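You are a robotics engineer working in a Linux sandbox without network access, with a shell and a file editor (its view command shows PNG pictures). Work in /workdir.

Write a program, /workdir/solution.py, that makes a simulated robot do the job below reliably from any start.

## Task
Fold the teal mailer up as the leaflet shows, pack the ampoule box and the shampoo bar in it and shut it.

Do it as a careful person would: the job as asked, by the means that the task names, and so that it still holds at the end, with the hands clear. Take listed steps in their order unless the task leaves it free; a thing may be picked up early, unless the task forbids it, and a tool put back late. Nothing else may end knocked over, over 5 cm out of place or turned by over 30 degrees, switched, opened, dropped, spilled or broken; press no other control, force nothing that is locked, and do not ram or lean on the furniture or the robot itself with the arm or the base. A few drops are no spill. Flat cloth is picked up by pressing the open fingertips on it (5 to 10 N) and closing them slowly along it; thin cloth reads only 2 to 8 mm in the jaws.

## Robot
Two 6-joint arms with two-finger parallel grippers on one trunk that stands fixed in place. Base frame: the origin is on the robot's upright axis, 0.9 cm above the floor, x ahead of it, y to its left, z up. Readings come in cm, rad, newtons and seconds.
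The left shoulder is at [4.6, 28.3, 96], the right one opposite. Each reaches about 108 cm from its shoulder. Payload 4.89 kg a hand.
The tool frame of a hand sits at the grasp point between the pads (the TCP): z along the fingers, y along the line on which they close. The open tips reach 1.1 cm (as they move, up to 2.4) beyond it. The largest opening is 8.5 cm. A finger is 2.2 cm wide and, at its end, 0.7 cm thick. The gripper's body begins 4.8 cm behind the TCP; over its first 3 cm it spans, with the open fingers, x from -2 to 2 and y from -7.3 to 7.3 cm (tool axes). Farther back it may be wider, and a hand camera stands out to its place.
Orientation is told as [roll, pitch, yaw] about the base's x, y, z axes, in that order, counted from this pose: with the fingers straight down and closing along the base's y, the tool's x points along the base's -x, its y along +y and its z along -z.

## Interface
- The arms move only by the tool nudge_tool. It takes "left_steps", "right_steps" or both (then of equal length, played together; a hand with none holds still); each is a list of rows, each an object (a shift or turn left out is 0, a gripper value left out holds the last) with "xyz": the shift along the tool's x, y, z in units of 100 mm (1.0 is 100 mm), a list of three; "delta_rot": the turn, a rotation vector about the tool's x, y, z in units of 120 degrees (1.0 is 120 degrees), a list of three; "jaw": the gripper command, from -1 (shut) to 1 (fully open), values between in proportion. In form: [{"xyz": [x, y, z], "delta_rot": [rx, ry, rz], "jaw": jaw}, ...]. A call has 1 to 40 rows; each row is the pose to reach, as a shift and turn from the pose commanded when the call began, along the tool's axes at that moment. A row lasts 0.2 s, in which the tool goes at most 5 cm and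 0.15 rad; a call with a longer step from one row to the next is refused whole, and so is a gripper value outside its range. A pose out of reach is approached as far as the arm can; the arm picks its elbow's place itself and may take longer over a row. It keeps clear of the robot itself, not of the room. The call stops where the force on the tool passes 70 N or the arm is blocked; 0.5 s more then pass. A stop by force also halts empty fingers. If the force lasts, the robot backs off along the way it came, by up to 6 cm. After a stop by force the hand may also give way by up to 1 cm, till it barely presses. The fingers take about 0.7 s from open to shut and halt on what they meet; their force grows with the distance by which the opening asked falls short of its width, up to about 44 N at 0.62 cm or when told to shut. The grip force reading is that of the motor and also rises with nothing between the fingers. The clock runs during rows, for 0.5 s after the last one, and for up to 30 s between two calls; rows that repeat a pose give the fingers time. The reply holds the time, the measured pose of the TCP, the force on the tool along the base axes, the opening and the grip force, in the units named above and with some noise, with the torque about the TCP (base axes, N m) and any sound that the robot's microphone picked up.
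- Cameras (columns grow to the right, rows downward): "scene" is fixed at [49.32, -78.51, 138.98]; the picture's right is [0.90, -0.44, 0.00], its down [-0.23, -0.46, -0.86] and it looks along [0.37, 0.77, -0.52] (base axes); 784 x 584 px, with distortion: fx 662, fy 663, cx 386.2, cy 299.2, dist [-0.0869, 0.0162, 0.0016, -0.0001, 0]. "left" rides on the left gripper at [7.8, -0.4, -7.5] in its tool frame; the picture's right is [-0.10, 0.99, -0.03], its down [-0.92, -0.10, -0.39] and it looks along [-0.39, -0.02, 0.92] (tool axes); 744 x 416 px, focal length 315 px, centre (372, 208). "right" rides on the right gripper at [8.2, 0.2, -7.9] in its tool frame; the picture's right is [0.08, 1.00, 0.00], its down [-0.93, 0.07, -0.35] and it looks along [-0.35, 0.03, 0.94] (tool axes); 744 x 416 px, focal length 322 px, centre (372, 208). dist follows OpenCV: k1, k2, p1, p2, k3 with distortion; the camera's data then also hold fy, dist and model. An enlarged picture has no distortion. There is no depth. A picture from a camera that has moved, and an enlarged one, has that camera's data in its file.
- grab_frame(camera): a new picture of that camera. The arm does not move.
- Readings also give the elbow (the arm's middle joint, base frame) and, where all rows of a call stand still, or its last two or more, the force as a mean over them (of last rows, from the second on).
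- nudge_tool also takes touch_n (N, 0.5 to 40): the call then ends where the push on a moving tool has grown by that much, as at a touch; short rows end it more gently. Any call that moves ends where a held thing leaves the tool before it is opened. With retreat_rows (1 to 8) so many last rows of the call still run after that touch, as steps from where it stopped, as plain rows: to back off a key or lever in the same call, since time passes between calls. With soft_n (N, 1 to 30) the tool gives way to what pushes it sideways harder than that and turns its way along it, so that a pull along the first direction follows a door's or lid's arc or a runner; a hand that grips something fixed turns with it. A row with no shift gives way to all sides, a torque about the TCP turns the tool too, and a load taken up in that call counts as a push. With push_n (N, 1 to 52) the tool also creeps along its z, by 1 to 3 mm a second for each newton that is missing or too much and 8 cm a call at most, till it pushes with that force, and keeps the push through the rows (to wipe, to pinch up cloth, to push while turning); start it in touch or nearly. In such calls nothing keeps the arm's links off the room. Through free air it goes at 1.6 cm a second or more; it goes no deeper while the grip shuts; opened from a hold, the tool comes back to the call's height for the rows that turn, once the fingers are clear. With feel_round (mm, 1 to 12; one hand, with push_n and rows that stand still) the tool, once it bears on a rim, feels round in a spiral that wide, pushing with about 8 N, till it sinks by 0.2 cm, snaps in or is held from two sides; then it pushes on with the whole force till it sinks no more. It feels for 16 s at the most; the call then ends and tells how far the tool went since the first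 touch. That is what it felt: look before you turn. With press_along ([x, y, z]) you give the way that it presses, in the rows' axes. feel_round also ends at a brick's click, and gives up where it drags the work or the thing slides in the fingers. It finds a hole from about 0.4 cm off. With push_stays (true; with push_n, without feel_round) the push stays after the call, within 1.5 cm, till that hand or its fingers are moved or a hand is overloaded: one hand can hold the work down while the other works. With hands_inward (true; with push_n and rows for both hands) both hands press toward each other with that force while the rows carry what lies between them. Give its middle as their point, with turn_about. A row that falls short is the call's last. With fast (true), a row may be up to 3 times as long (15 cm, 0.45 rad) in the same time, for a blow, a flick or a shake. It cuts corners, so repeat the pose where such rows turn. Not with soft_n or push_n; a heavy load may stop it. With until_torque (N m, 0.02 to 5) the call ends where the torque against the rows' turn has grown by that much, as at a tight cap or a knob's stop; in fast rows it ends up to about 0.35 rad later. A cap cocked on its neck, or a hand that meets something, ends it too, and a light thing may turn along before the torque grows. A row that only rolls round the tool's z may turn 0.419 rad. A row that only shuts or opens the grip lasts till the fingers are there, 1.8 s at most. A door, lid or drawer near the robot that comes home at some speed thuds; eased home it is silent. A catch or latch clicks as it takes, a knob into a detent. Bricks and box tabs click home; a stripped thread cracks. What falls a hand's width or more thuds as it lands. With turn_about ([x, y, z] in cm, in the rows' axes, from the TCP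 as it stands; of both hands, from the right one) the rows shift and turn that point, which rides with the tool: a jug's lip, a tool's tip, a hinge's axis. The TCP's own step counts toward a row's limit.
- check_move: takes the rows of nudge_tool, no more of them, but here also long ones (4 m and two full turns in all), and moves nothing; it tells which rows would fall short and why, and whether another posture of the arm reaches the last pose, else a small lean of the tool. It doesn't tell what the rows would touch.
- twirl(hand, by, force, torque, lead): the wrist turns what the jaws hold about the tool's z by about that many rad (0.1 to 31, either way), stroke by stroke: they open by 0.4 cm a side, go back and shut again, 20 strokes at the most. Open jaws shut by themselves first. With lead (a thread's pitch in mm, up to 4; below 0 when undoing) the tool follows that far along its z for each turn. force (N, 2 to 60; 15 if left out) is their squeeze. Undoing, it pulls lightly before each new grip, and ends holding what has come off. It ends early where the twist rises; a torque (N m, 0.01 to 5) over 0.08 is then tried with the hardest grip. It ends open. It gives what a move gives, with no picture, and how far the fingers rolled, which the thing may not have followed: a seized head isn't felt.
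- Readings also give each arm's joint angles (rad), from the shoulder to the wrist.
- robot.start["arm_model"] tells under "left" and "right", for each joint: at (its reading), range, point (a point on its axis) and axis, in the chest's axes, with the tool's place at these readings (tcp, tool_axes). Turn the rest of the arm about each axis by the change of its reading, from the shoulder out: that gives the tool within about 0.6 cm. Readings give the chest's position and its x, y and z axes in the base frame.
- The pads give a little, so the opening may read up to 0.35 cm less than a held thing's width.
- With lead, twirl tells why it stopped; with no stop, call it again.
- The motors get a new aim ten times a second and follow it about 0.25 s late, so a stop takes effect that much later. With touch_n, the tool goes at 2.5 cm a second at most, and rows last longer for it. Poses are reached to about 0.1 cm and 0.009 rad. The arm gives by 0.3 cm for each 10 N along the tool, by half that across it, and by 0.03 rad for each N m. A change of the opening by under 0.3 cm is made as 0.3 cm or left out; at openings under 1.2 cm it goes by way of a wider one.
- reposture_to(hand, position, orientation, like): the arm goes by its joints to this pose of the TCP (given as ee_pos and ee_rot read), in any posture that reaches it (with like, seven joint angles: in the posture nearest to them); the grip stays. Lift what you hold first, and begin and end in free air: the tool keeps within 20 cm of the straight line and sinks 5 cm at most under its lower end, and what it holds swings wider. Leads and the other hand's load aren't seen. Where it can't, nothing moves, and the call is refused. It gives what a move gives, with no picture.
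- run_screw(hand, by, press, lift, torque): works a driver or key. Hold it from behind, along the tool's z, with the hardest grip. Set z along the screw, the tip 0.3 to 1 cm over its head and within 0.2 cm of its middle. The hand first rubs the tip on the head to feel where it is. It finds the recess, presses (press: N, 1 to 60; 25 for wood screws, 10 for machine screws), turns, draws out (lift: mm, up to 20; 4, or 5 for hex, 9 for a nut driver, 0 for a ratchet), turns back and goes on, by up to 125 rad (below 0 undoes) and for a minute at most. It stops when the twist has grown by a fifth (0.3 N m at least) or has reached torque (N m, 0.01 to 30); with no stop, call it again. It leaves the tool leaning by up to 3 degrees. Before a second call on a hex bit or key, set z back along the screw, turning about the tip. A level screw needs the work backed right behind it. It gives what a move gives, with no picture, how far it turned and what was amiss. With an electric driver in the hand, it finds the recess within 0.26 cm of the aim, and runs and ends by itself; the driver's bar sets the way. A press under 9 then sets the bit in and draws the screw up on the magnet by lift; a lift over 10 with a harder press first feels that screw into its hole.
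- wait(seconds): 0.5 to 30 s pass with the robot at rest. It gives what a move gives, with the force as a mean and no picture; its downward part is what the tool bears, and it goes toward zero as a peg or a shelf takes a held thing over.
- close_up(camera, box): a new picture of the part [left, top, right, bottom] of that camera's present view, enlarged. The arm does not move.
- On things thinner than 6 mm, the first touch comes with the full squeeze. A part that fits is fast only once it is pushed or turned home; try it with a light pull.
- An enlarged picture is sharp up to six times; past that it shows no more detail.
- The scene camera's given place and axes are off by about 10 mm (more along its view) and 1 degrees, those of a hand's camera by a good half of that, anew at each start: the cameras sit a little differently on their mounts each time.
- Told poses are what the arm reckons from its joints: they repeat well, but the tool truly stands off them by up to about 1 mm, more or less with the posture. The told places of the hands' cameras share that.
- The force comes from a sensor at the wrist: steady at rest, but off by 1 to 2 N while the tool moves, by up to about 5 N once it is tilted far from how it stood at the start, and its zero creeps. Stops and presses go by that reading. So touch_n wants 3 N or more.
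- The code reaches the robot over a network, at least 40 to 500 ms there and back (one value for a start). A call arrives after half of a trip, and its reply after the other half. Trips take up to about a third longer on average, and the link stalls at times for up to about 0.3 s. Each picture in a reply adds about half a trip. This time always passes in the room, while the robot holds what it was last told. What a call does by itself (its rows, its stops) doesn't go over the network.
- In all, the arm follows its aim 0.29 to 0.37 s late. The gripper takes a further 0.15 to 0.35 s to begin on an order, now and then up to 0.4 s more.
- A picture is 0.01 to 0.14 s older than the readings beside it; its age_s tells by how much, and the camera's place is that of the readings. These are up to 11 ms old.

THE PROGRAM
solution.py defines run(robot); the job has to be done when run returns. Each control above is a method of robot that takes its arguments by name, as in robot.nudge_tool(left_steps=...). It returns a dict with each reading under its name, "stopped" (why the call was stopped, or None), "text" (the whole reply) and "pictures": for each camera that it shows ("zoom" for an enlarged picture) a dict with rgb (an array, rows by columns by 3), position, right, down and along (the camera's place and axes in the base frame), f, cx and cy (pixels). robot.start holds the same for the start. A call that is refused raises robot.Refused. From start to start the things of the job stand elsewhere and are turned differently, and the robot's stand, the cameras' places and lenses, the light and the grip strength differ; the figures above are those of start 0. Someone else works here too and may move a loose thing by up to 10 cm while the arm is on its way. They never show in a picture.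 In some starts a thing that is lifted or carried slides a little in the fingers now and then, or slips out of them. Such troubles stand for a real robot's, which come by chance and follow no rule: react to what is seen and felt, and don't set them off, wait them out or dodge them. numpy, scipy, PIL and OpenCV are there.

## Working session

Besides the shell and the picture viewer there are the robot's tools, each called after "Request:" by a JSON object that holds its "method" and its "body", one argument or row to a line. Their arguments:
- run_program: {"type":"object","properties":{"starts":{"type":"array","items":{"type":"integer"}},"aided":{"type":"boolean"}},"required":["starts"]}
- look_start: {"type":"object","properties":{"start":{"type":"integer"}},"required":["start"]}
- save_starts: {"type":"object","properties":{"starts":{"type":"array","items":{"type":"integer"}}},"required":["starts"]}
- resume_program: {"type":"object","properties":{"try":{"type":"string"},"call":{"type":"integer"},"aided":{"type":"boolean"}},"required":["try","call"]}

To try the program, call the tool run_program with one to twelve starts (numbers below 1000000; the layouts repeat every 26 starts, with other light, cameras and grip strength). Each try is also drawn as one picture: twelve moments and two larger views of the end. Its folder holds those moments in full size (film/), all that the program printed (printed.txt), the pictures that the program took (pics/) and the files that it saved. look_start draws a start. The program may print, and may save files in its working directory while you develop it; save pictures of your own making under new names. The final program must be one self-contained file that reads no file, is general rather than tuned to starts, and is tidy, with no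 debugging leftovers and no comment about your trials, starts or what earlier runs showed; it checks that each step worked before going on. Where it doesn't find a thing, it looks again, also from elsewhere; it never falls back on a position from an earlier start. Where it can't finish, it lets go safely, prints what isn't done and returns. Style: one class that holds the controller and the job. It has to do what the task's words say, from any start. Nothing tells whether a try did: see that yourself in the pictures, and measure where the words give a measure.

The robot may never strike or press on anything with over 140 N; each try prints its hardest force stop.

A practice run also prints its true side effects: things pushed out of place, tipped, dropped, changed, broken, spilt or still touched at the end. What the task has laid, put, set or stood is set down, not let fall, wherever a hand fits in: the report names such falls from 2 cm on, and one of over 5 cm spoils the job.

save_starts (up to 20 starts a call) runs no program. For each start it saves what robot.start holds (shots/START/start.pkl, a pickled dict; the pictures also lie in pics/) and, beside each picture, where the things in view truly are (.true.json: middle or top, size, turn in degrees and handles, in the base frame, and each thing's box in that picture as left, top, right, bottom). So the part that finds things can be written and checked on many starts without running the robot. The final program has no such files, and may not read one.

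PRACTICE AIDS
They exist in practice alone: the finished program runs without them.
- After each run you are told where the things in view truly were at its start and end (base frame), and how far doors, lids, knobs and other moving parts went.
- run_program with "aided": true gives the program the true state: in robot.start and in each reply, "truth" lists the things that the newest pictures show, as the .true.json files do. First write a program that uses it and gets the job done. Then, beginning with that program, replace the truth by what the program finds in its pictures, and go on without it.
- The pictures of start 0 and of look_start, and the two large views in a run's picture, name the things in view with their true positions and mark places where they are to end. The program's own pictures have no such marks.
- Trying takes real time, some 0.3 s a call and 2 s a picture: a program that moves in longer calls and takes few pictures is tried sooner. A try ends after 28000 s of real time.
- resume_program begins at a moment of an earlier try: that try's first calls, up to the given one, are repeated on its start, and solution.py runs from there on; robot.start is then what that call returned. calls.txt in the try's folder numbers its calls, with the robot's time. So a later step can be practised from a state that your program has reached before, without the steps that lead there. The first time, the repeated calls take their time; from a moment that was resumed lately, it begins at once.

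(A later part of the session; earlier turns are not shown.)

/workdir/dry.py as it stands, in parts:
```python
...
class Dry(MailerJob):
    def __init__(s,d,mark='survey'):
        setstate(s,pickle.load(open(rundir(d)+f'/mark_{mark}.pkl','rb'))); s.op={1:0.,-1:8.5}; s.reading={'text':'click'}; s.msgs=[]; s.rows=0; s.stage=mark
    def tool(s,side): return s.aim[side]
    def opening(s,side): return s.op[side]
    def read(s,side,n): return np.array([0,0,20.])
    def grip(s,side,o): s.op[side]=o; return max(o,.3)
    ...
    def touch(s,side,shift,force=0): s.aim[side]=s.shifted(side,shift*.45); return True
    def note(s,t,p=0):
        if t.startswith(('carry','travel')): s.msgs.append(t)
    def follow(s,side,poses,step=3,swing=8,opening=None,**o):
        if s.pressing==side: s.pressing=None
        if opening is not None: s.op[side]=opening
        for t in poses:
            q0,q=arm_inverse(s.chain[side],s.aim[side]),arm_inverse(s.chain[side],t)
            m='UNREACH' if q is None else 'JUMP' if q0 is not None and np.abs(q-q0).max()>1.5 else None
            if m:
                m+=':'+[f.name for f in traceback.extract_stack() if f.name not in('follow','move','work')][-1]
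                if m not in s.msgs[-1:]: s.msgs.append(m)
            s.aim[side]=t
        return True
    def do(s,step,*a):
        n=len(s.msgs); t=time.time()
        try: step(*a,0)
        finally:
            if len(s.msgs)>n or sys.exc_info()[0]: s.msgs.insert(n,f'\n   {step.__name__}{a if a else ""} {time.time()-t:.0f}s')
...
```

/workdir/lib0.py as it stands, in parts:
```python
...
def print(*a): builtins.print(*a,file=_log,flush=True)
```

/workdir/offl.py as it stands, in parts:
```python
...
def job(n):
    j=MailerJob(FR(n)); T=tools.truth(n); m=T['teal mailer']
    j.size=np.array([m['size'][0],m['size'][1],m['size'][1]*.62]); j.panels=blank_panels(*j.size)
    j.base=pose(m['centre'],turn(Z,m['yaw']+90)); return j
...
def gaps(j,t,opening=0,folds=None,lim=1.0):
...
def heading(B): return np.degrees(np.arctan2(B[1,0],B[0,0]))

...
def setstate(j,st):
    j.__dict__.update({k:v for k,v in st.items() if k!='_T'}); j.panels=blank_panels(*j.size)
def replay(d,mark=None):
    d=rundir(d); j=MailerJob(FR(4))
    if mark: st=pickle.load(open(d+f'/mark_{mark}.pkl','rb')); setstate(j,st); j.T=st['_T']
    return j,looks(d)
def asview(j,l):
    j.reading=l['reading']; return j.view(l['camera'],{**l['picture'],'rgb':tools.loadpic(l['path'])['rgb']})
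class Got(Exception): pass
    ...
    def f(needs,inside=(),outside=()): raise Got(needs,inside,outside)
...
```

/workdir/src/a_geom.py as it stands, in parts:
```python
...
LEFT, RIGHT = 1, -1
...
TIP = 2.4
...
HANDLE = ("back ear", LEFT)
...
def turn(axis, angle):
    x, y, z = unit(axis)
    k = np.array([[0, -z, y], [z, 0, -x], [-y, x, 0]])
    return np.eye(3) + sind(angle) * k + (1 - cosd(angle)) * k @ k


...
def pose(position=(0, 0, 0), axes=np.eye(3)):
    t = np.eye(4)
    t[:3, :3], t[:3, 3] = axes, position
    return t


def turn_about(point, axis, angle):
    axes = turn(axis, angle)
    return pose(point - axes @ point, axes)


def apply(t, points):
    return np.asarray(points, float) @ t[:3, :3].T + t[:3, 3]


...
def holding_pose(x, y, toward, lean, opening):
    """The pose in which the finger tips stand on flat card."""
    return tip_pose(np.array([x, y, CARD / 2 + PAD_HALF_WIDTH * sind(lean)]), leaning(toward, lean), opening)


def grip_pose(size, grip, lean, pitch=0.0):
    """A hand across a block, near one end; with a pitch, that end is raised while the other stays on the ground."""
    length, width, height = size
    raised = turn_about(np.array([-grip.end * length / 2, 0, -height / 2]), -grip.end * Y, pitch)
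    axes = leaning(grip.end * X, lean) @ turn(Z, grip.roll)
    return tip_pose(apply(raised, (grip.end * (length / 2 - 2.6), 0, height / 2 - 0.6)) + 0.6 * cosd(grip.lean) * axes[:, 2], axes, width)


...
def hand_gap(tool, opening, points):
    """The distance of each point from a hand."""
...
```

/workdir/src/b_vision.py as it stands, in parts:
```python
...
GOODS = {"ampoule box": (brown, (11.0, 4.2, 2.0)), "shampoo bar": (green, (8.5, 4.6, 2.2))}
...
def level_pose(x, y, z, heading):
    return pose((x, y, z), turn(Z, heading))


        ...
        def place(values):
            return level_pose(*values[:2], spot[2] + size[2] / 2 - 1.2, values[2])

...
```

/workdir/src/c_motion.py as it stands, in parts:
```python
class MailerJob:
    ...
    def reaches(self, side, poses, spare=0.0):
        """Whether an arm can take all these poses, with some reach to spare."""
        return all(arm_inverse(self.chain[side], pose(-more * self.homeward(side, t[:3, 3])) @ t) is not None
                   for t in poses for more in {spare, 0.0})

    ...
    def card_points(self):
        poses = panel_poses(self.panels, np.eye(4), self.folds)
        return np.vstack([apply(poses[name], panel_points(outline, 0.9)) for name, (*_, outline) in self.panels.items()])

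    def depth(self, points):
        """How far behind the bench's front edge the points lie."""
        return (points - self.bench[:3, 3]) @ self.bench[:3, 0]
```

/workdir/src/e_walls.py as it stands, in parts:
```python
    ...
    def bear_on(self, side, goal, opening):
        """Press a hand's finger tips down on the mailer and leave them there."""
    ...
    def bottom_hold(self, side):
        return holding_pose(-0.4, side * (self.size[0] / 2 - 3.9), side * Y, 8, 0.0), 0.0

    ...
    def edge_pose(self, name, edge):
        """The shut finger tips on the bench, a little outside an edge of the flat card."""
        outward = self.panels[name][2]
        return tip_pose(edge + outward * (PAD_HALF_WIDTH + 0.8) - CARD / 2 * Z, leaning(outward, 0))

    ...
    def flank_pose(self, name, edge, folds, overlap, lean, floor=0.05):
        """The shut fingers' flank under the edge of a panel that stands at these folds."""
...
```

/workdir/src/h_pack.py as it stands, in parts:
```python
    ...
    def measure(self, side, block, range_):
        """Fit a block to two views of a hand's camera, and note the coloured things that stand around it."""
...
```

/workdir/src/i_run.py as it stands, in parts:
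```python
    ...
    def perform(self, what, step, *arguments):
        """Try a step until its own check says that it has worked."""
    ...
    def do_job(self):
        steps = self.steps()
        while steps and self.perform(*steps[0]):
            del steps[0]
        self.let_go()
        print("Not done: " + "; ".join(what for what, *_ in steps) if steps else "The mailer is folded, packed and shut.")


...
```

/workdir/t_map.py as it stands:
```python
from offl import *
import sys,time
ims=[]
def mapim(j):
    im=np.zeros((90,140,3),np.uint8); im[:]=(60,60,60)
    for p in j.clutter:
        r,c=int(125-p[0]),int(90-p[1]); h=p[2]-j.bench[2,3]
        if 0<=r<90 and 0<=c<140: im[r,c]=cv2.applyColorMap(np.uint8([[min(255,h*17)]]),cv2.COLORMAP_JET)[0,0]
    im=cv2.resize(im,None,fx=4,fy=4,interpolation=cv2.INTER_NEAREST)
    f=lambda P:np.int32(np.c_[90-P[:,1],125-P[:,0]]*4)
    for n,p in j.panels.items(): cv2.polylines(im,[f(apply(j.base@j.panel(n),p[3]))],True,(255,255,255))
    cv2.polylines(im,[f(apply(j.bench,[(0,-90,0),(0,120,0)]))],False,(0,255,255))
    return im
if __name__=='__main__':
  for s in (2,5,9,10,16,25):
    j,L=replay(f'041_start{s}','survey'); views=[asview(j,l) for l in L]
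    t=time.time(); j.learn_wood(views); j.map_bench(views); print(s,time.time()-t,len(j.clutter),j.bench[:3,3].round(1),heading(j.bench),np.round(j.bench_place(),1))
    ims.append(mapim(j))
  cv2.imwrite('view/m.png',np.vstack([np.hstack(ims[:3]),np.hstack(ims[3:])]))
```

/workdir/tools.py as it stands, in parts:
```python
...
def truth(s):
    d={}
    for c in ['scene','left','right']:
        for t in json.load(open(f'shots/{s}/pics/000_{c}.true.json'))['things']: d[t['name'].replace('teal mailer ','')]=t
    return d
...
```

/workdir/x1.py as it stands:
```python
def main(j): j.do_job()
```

View /workdir/view/m.png

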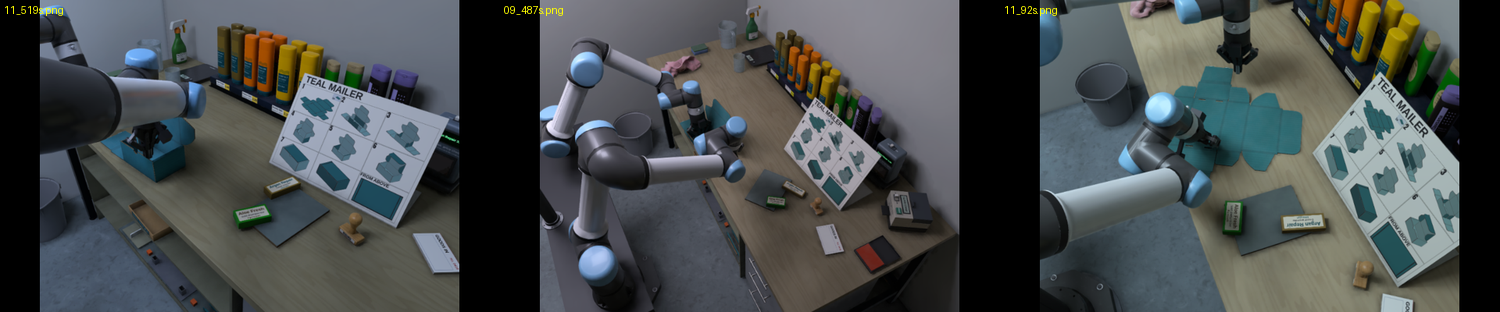

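```bash
cd /workdir && python3 - <<'E'
s=open('dry.py').read()
s=s[:s.index('    def do(s,step')]+'''    def perform(s,what,step,*a):
        n=len(s.msgs); t=time.time()
        try: step(*a,0)
        except RuntimeError as e: s.msgs.append('EXC '+str(e)+' '+'<'.join(f.name for f in traceback.extract_tb(e.__traceback__)[:0:-1])); return False
        finally:
            if len(s.msgs)>n: s.msgs.insert(n,f'\\n   {step.__name__}{a if a else ""} {time.time()-t:.0f}s')
        return True
    def steps(s): return super().steps()[s.done:s.until]
    def sightings(s,name):
        t=s.T[name]; yield SimpleNamespace(colour=None,place=pose(t['centre'],turn(Z,t['yaw'])),size=np.array(t['size']),share=1,neighbours=np.zeros((0,3)))
    def view(s,*a): return SimpleNamespace(tint=np.zeros((9,9,2),'f'),frame=np.eye(4),lens=None,focal=np.ones(2),centre=np.zeros(2))
    def close_view(s,v,p): return v
    def cover(s,*a): return 0
import offl; offl.fit_block=lambda v,b,*a:b; offl.print=lambda *a:0
STAGES='survey handle front back lbe lfe rbe ears sqf square rside lside lwing wings flap ampoule shampoo shut'.split()
if __name__=='__main__':
  for d in sys.argv[1:]:
    j=Dry(*d.split(':')); j.do_job(); print(d,' | '.join(j.msgs),flush=True)
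'''
s=s.replace("s.stage=mark","s.done=STAGES.index(mark)+1; s.until=99; s.troubles=(RuntimeError,); s.T=tools.truth(int(d.split('start')[1])%26); s.trace=[]")
s=s.replace("        setstate(s,pickle","        s.locked={}; s.packed={}; s.load=None\n        setstate(s,pickle")
s=s.replace("return np.array([0,0,20.])","return 20 if 'grasp' in n else np.array([0,0,20.])")
s=s.replace("        if s.pressing==side: s.pressing=None","        s.clicks=1\n        if s.pressing==side: s.pressing=None")
s=s.replace("            s.aim[side]=t\n","            s.aim[side]=t; s.trace.append((side,t,s.op[side]))\n")
open('dry.py','w').write(s)
E
cat > t2.py <<'E'
from dry import *
j=Dry('045_start32','rside'); j.op={1:0.,-1:3.0}; print(j.size); j.bear_on(RIGHT,*j.bottom_hold(RIGHT)); print(j.msgs)
for s,t,o in j.trace:
    if s==RIGHT: print(apply(np.linalg.inv(j.base)@t,TIP*Z).round(1),o,gaps(j,t,o))
j,L=replay('045_start26'); setstate(j,L[-1]['state']); c=j.clutter; d=np.linalg.norm(c-[93,27,83],axis=1); print(d.min(),c[d<14].min(0),c[d<14].max(0),j.aim[LEFT][:3,3])
from t_map import mapim
ims=[]
for s in (26,33,36):
    j,L=replay(f'045_start{s}'); setstate(j,L[-1]['state']); ims.append(mapim(j)[:280,40:520])
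cv2.imwrite('view/m2.png',np.hstack(ims))
E
python3 t2.py; tail -4 runs/045_start26/log.txt | cut -c1-200; python3 lk.py 045_start37 436; grep -A3 "^430" runs/045_start37/log.txt | cut -c1-170; python3 -c "
import cv2,numpy as np
cv2.imwrite('view/m.png',np.vstack([cv2.imread('view/m2.png'),cv2.imread('view/m.png')]))"
```

```text
[17.36118422 11.34091302  7.51403736]
[]
[ -2.9 -21.7  15.3] 0.0 {}
[ -2.9 -21.7  15.3] 0.0 {}
[ -2.9 -21.7  15.3] 0.0 {}
[ -2.9 -21.7  15.3] 0.0 {}
[ -2.9 -21.7  15.3] 0.0 {}
[ -3.6 -19.3  14.4] 0.0 {}
[ -4.3 -16.9  13.6] 0.0 {}
[ -4.9 -14.5  12.7] 0.0 {}
[ -5.6 -12.   11.9] 0.0 {}
[-6.2 -9.6 11. ] 0.0 {}
[-6.8 -7.2 10.2] 0.0 {}
[-7.5 -4.8  9.4] 0.0 {}
[-0.4 -4.8  2.3] 0.0 {'lid': -0.1, ('front ear', -1): 0.8, ('back ear', -1): 0.9, ('outer', -1): 1.0, ('top', -1): 0.3, ('inner', -1): 0.3, ('wing', -1): 0.0}
[-0.4 -4.8  0.6] 0.0 {'base': 0.3, 'front': 0.2, 'back': 0.8, 'lid': -0.1, ('front ear', -1): 0.6, ('back ear', -1): 0.6, ('outer', -1): 0.8, ('top', -1): 0.1, ('inner', -1): 0.1, ('wing', -1): 0.0, 'table': 0.6}
71 #19 look 0.96 0.86 R[-10,-5,35]o6.5 | e(-0.03,0.12,0.13,0.2)
83 #19 edge [ 0.05 -0.03  0.02] R[-8,-4,35]o6.5 | e(0.02,0.03,0.13,0.2)
91 #19 lifted L[4,3,5]o0.0 R[-8,-4,34]o6.5 | e(-0.03,0.12,0.13,0.2) Lbe=60
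92 #22 look 0.94 0.74 R[-8,-6,35]o6.5 | e(0.05,0.04,0.13,0.2) Lbe=26(27)
(np.float64(0.6751592356687898), np.float64(0.2))
433.1 {('back ear', 1): 94, 'front': 86, ('front ear', 1): 92, ('front ear', -1): 96, 'back': 84, ('back ear', -1): 92, 'lid': 0, 'flap': -1, ('outer', -1): 52, ('top', -1): 50, ('inner', -1): 50}
430 #85 raised L[-7,1,36]o0.0 | e(-0.05,0.02,0.02,0.1)
433 #88 look 0.79 0.59 L[-7,2,36]o0.0 | e(-0.03,0.01,0.02,-0.2) Ro=-0(80) Rt=1(14) Ri=24(10)
456 #88 rolled L[-6,2,36]o0.0 | e(-0.03,0.01,0.02,-0.2) Ro=4 Rt=4 Ri=72
471 #88 pinched 0.28 L[-5,1,35]o0.0 R[-1,0,3]o0.3 | e(-0.03,0.01,0.02,-0.2) Rbe=90(92)Traceback (most recent call last):
  File "/workdir/t2.py", line 5, in <module>
    j,L=replay('045_start26'); setstate(j,L[-1]['state']); c=j.clutter; d=np.linalg.norm(c-[93,27,83],axis=1); print(d.min(),c[d<14].min(0),c[d<14].max(0),j.aim[LEFT][:3,3])
                                                                                                                             ~~~~~~~~~~~^^^
    return umr_minimum(a, axis, None, out, keepdims, initial, where)
ValueError: zero-size array to reduction operation minimum which has no identity
Traceback (most recent call last):
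  File "<string>", line 3, in <module>
    cv2.imwrite('view/m.png',np.vstack([cv2.imread('view/m2.png'),cv2.imread('view/m.png')]))
                             ~~~~~~~~~^^^^^^^^^^^^^^^^^^^^^^^^^^^^^^^^^^^^^^^^^^^^^^^^^^^^^^
ValueError: all the input array dimensions except for the concatenation axis must match exactly, but along dimension 1, the array at index 0 has size 1764 and the array at index 1 has size 1440
```

View /workdir/view/m.png

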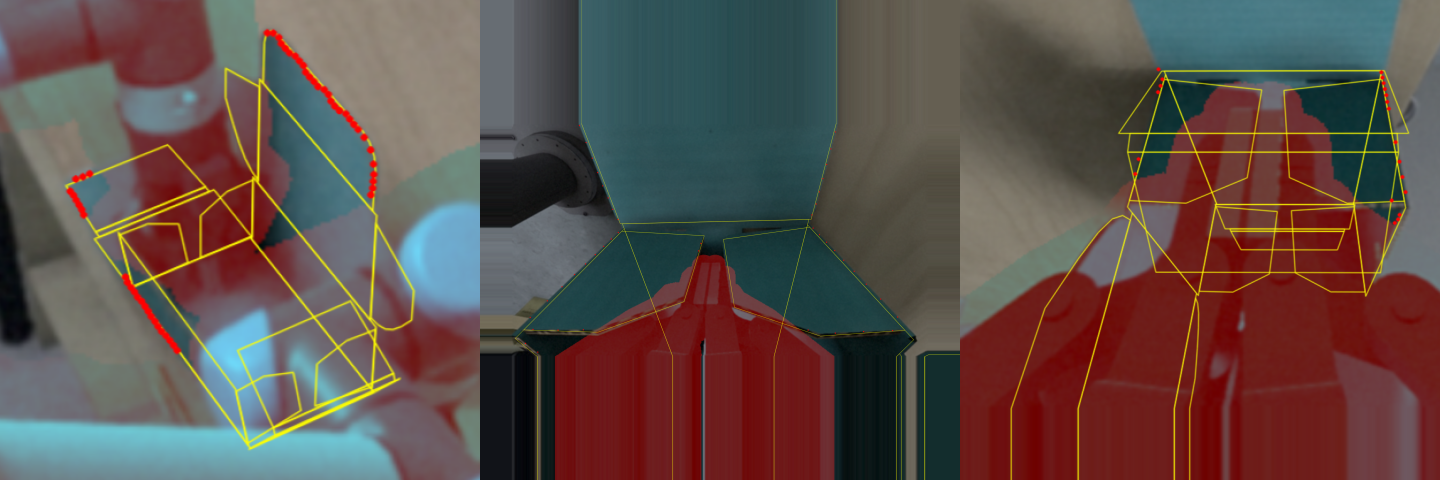

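```bash
cd /workdir && grep -n -A22 "def slide_blank" old/e_walls_overhang.py | cut -c1-150 | tail -14; cat > t2.py <<'E'
from dry import *
from t_map import mapim
ims=[]
for s in (33,36):
    j=Dry(f'045_start{s}','flap'); ims.append(mapim(j)[:280,60:460])
    def f(needs,inside=(),outside=(),avoid=()):
        (side,P),=needs.items(); P=np.array(P); cl=cKDTree(j.clutter); card=j.card_points()
        print(s,side,j.base[:3,3].round(),round(heading(j.base)),round(heading(j.bench)),'depth',j.depth(apply(j.base,inside)).min().round(1),'reach',[(a,j.reaches(side,j.base@level_pose(0,0,0,a)@P,1)) for a in (-40,0,40)],'cam',P[0][:3,0].round(),'clutter',cl.query(apply(j.base,card))[0].min().round(1),'arm',cKDTree(avoid).query(apply(j.base,card))[0].min().round(1)); raise RuntimeError('x')
    j.arrange=f; j.note=lambda t,*a,**k:print(t) if 'grip' in t else 0; j.perform('',j.pack,'ampoule box')
cv2.imwrite('view/m.png',np.hstack(ims))
E
sed -i 's/def note(s,t,p=0):/def note(s,t,p=0,block=0):/' dry.py; python3 t2.py; python3 dry.py 045_start26 | cut -c1-200; grep -h -E "grip|measured|sight" runs/045_start3[36]/log.txt | cut -c1-150
```

```text
25-
26-    def overhang_front_wall(self):
27-        for _ in range(5):
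28-            tip = apply(np.linalg.inv(self.bench) @ self.base @ self.front_wall_hold(), TIP * Z)
29-            if tip[0] < -1.3:
30-                return
31-            pull = 1.15 * (tip[0] + 2.2)
32-            self.slide_blank(self.bench[:3, :3] @ (-pull, 0.3 * pull, 0))
33-            self.locate()
34-        raise RuntimeError("the blank doesn't slide to the bench's edge")
35-
36-    def take_flat(self, name, hold):
37-        """Grip a panel that lies flat over the bench's edge."""
38-        goal = self.panel(name) @ hold
grip -13 [-1, 1, 0, 35]
33 -1 [77. 30. 78.] -15 6 depth 2.6 reach [(-40, False), (0, False), (40, False)] cam [ 0. -1.  0.] clutter 15.1 arm 25.2
grip -18 [-1, 1, 0, 30]
36 -1 [75. 27. 78.] -6 6 depth 0.7 reach [(-40, False), (0, False), (40, False)] cam [ 0. -1.  0.] clutter 2.9 arm 13.0
045_start26 
   raise_handle 0s | UNREACH:travel | UNREACH:push_through | UNREACH:raise_handle | EXC the left hand has no free way to [87. 38. 94.] travel<step_back<raise_handle
838 #165 sight scene [112. -44.  79.] 0.50 R[-1,-3,34]o4.2 | e(0.07,-0.02,0.06,-0.1)
838 #166 sight scene [102. -13.  79.] 0.20 R[-1,-3,34]o4.2 | e(0.07,-0.02,0.06,-0.1)
838 #167 sight scene [96.  5. 79.] 0.96 R[-1,-3,34]o4.2 | e(0.07,-0.02,0.06,-0.1)
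849 #171 measured sh0.96 [10.84  4.05  1.93] true[11.0, 4.2, 1.8] off[-0.1   0.21  0.18] yaw1.1 tilt0(1) inbox[ 25.  -17.9   1.5]  | e(0.05,0.08,0.06,
849 #171 grip 52 [-1, -1, 0, 40]  | e(0.05,0.08,0.06,-0.1)
892 #183 sight scene [104.  -4.  79.] 0.26 R[-4,-3,34]o4.2 | e(-0.00,0.03,0.04,0.0)
892 #184 sight scene [96. 11. 79.] 1.00 R[-4,-3,34]o4.2 | e(-0.00,0.03,0.04,0.0)
900 #188 measured sh1.00 [11.19  4.31  2.01] true[11.4, 4.3, 2.0] off[ 0.    0.03 -0.11] yaw0.1 tilt0(1) inbox[ 22.4 -11.9   1.6]  | e(-0.00,0.03,0.04
900 #188 grip 57 [-1, -1, 0, 35]  | e(-0.00,0.03,0.04,0.0)
```

View /workdir/view/m.png

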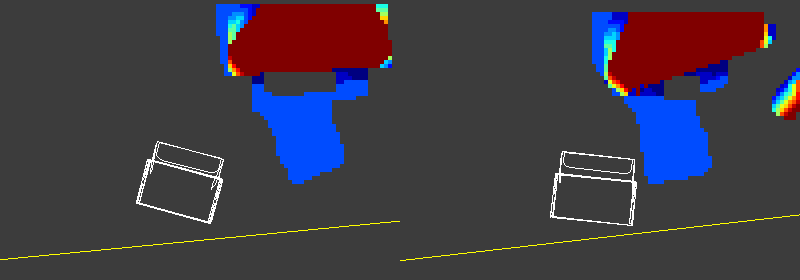

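```bash
cd /workdir
grep -n -A24 "def slide_blank" old/e_walls_overhang.py | cut -c1-170 | head -12; cat > t2.py <<'E'
from offl import *
def remeasure(d,name,first):
    j,L=replay(d); Q=L[first:]; setstate(j,Q[0]['state']); j.note=lambda *a,**k:0; j.step_back=lambda s:0
    j.view_from=j.close_view=lambda *a:asview(j,Q.pop(0))
    t=tools.truth(int(d.split('start')[1])%26)[name]
    b=j.measure(RIGHT,SimpleNamespace(colour=GOODS[name][0],place=pose(t['centre'],turn(Z,t['yaw'])),size=np.array(GOODS[name][1])),27); return j,b
if __name__=='__main__':
  for d,first,lean in (('045_start33',167,40),('045_start36',184,35)):
    j,b=remeasure(d,'ampoule box',first); g=b.place@grip_pose(b.size,SimpleNamespace(end=1,roll=0,lean=lean),lean)
    gap=hand_gap(g,b.size[1]+2,b.neighbours); bad=b.neighbours[gap<.7]
    print(len(b.neighbours),len(bad),(bad-[0,0,j.bench[2,3]]).round(0)[::max(1,len(bad)//8)].tolist(),apply(np.linalg.inv(g),bad).mean(0).round(1))
E
python3 t2.py; for s in 27 28 29; do ./sm 045_start$s 175 | grep -E "NOT|TROUBLE|look|travel|grip |down|seated|tilt[1-9] " | grep -v click; done
```

```text
16:    def slide_blank(self, shift):
17-        """Press the open finger tips on the bottom and drag the flat blank along."""
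18-        axes = tool_axes(-Z, -self.base[:3, 0])
19-        spot = tip_pose(apply(self.base, (self.size[1] / 2 - 2, 0, CARD / 2)), axes, FULL_OPENING)
20-        self.travel(LEFT, pose(4 * Z) @ spot, opening=FULL_OPENING)
21-        self.move(LEFT, pose(0.1 * Z) @ spot, step=1.5)
22-        self.follow(LEFT, [], rest=5, push_n=6)
23-        self.follow(LEFT, [self.shifted(LEFT, shift)], step=0.8, push_n=6)
24-        self.move(LEFT, self.shifted(LEFT, 8 * Z))
25-
26-    def overhang_front_wall(self):
27-        for _ in range(5):
12 1 [[92.0, 1.0, 7.0]] [-0.3  3.4 -4.2]
56 16 [[88.0, 1.0, 7.0], [89.0, 4.0, 9.0], [89.0, 5.0, 9.0], [89.0, 6.0, 8.0], [90.0, 4.0, 9.0], [90.0, 5.0, 8.0], [90.0, 8.0, 7.0], [91.0, 5.0, 9.0]] [ 2.   0.4 -6.4]
276 over L[-1,4,10]o0.3 | e(.05,.07,-.24,-1.1) tilt2 front=85(88) back=145 Lbe=-19(66)
600 seated 0 [ 2.12 -8.83 1.1 ] L[-3,1,34]o0.0 R[-2,-5,46]o0.9 | e(.02,-.02,.16,-.1) Rt=78 Ri=102
714 seated 0 [2.23 8.84 1.24] L[-7,4,48]o0.9 R[-2,-2,33]o0.0 | e(-.02,-.00,.16,-.3) Lt=72 Li=108
914 grip -38 [-1, 1, 0, 10] | e(.08,-.06,.16,-.6)
954 down sh0.00 [10.32 3.78 1.96] true[10.4, 4.0, 2.1] off[-.05 -.07 .34] yaw0.4 tilt0(10) inbox[.1 . 1. ] | e(.13,-.10,.16,-.3) Lbe=90(90)
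982 grip -48 [-1, 1, 0, 0] | e(.13,-.10,.16,-.3)
1016 down sh0.00 [8.09 4.35 2.14] true[8.2, 4.5, 2.1] off[ .12 .01 -.04] yaw0.1 tilt0(0) inbox[-.1 -.1 3.1] | e(.16,-.12,.16,.0)
1044 travel -.2 38 R[-3,-3,34]o4.2 | e(.12,-.06,.16,-.3)
206 over L[0,2,12]o0.3 | e(.16,.06,-.28,-.6) tilt2 back=145 Lbe=-18(65)
460 seated 0 [ 1.91 -9.75 2.5 ] L[-4,1,34]o0.0 R[-9,-8,48]o0.9 Rt=62
556 seated 0 [2.06 9.83 2.42] L[-11,-2,48]o0.9 R[0,2,34]o0.0 Lt=62 Li=117
576 look .66 .35 R[-3,-1,36]o4.2 | e(.12,-.23,-.28,.0) tilt2 front=89(88)
576 look .65 .39 R[-3,-1,36]o4.2 | e(.12,-.24,-.28,.0) tilt2
594 pushed L[-2,-1,4]o0.0 R[-2,-3,35]o4.2 | e(-.07,-.19,-.58,.0) tilt3 lid=-4(-0) Li=98(90) Lw=159 Rw=-2
604 look .68 .36 R[-2,0,35]o4.2 | e(.11,-.39,-.18,.4) tilt2 lid=-1(0) flap=0(-2) Lw=93(103)
604 look .66 .36 R[-2,0,35]o4.2 | e(.11,-.36,-.18,.4) tilt2 Lw=93(105)
604 == lwing R[-2,0,35]o4.2 | e(.11,-.39,-.18,.4) tilt2 Lw=93(103)
655 pushed L[-2,4,34]o4.2 R[-3,0,2]o0.0 | e(.00,.05,-.38,-.2) tilt3 lid=-4(-1) Rw=157
720 grip -23 [-1, 1, 0, 25] | e(-.36,-.25,.02,-.8)
767 look .67 .43 
783 down sh0.00 [10.4 3.99 1.9 ] true[10.6, 4.0, 1.9] off[ .36 -.01 .81] yaw0.3 tilt4(25) inbox[ .1 -.3 1.4] 
804 grip -48 [-1, 1, 0, 0] | e(-.02,1.05,.02,-.7)
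842 down sh0.00 [7.89 4.27 2.18] true[7.9, 4.3, 2.4] off[.04 .01 .15] yaw0.2 tilt1(0) inbox[ .2 -.1 3.3] 
922 look .68 .28 lid=91(91)
922 look .68 .27 
219 over L[1,1,5]o0.4 | e(-.05,-.05,-.29,-.0) tilt2 back=145 Lbe=-18(65)
483 seated 1 [ 2.11 -8.52 1.81] L[-4,0,35]o0.0 R[-8,-6,47]o0.9 back=88(84) Rt=84 Ri=96
577 seated 1 [2.13 8.55 1.72] L[-3,-2,48]o0.9 R[-4,-1,33]o0.0 Lt=92 Li=88
740 grip -38 [-1, -1, 0, 10] 
795 down sh0.00 [10.06 3.78 1.94] true[10.3, 3.9, 1.9] off[.3 .08 .21] yaw0.1 tilt0(10) inbox[.1 .3 1. ] | e(.04,-.08,.01,1.2)
816 grip -48 [-1, 1, 0, 0] 
852 down sh0.00 [7.91 4.25 2.16] true[8.0, 4.3, 2.2] off[ .05 -.06 -.15] yaw0.5 tilt0(0) inbox[ .1 -.1 3.1] 
```

```bash
cd /workdir && cat > t3.py <<'E'
from offl import *
def spare(j,side,P):
    return next((s-1 for s in range(-12,21) if not j.reaches(side,[pose(-s*j.homeward(side,t[:3,3]))@t for t in j.base@np.array(P)])),20)
for s in range(26):
    j=job(s); length,width,_=j.size
    edge = np.array([width / 2 + 2.4, length / 2 - 0.28 + 0.45 * width, 0])
    homeward = j.homeward(RIGHT, j.base[:3, 3]) @ j.base[:3, :3]
    path=[j.flank_pose(HANDLE, edge, {HANDLE: f}, 1, np.interp(f, (60, 130), (30, 10))) for f in (24,60,118)]; path=[pose(2*Y+3*Z)@path[0]]+path
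    r=[spare(j,RIGHT,[holding_pose(-2,3-length/2,homeward,43,6.)]),spare(j,LEFT,[j.edge_pose(HANDLE,edge)]),*[spare(j,LEFT,[t@turn_about(TIP*Z,X,a) for t in path]) for a in (0,20,-20)]]
    if min(r[:3])<9: print(s,round(heading(j.base)),r,end=' ; ')
E
python3 t3.py
```

```text
0 -32 [20, 4, -1, -10, 8] ; 1 -20 [20, 4, 3, -7, 13] ; 2 39 [8, 20, 20, 19, 20] ; 7 29 [7, 19, 18, 9, 20] ; 8 -21 [20, 9, 6, -4, 16] ; 10 16 [4, 15, 15, 5, 20] ; 12 52 [7, 20, 20, 20, 20] ; 17 -8 [17, 8, 6, -4, 16] ; 19 -18 [20, 9, 7, -3, 16] ; 21 -15 [20, 9, 6, -4, 16] ; 22 14 [8, 19, 18, 8, 20] ; 25 24 [0, 16, 15, 5, 20] ; 
```

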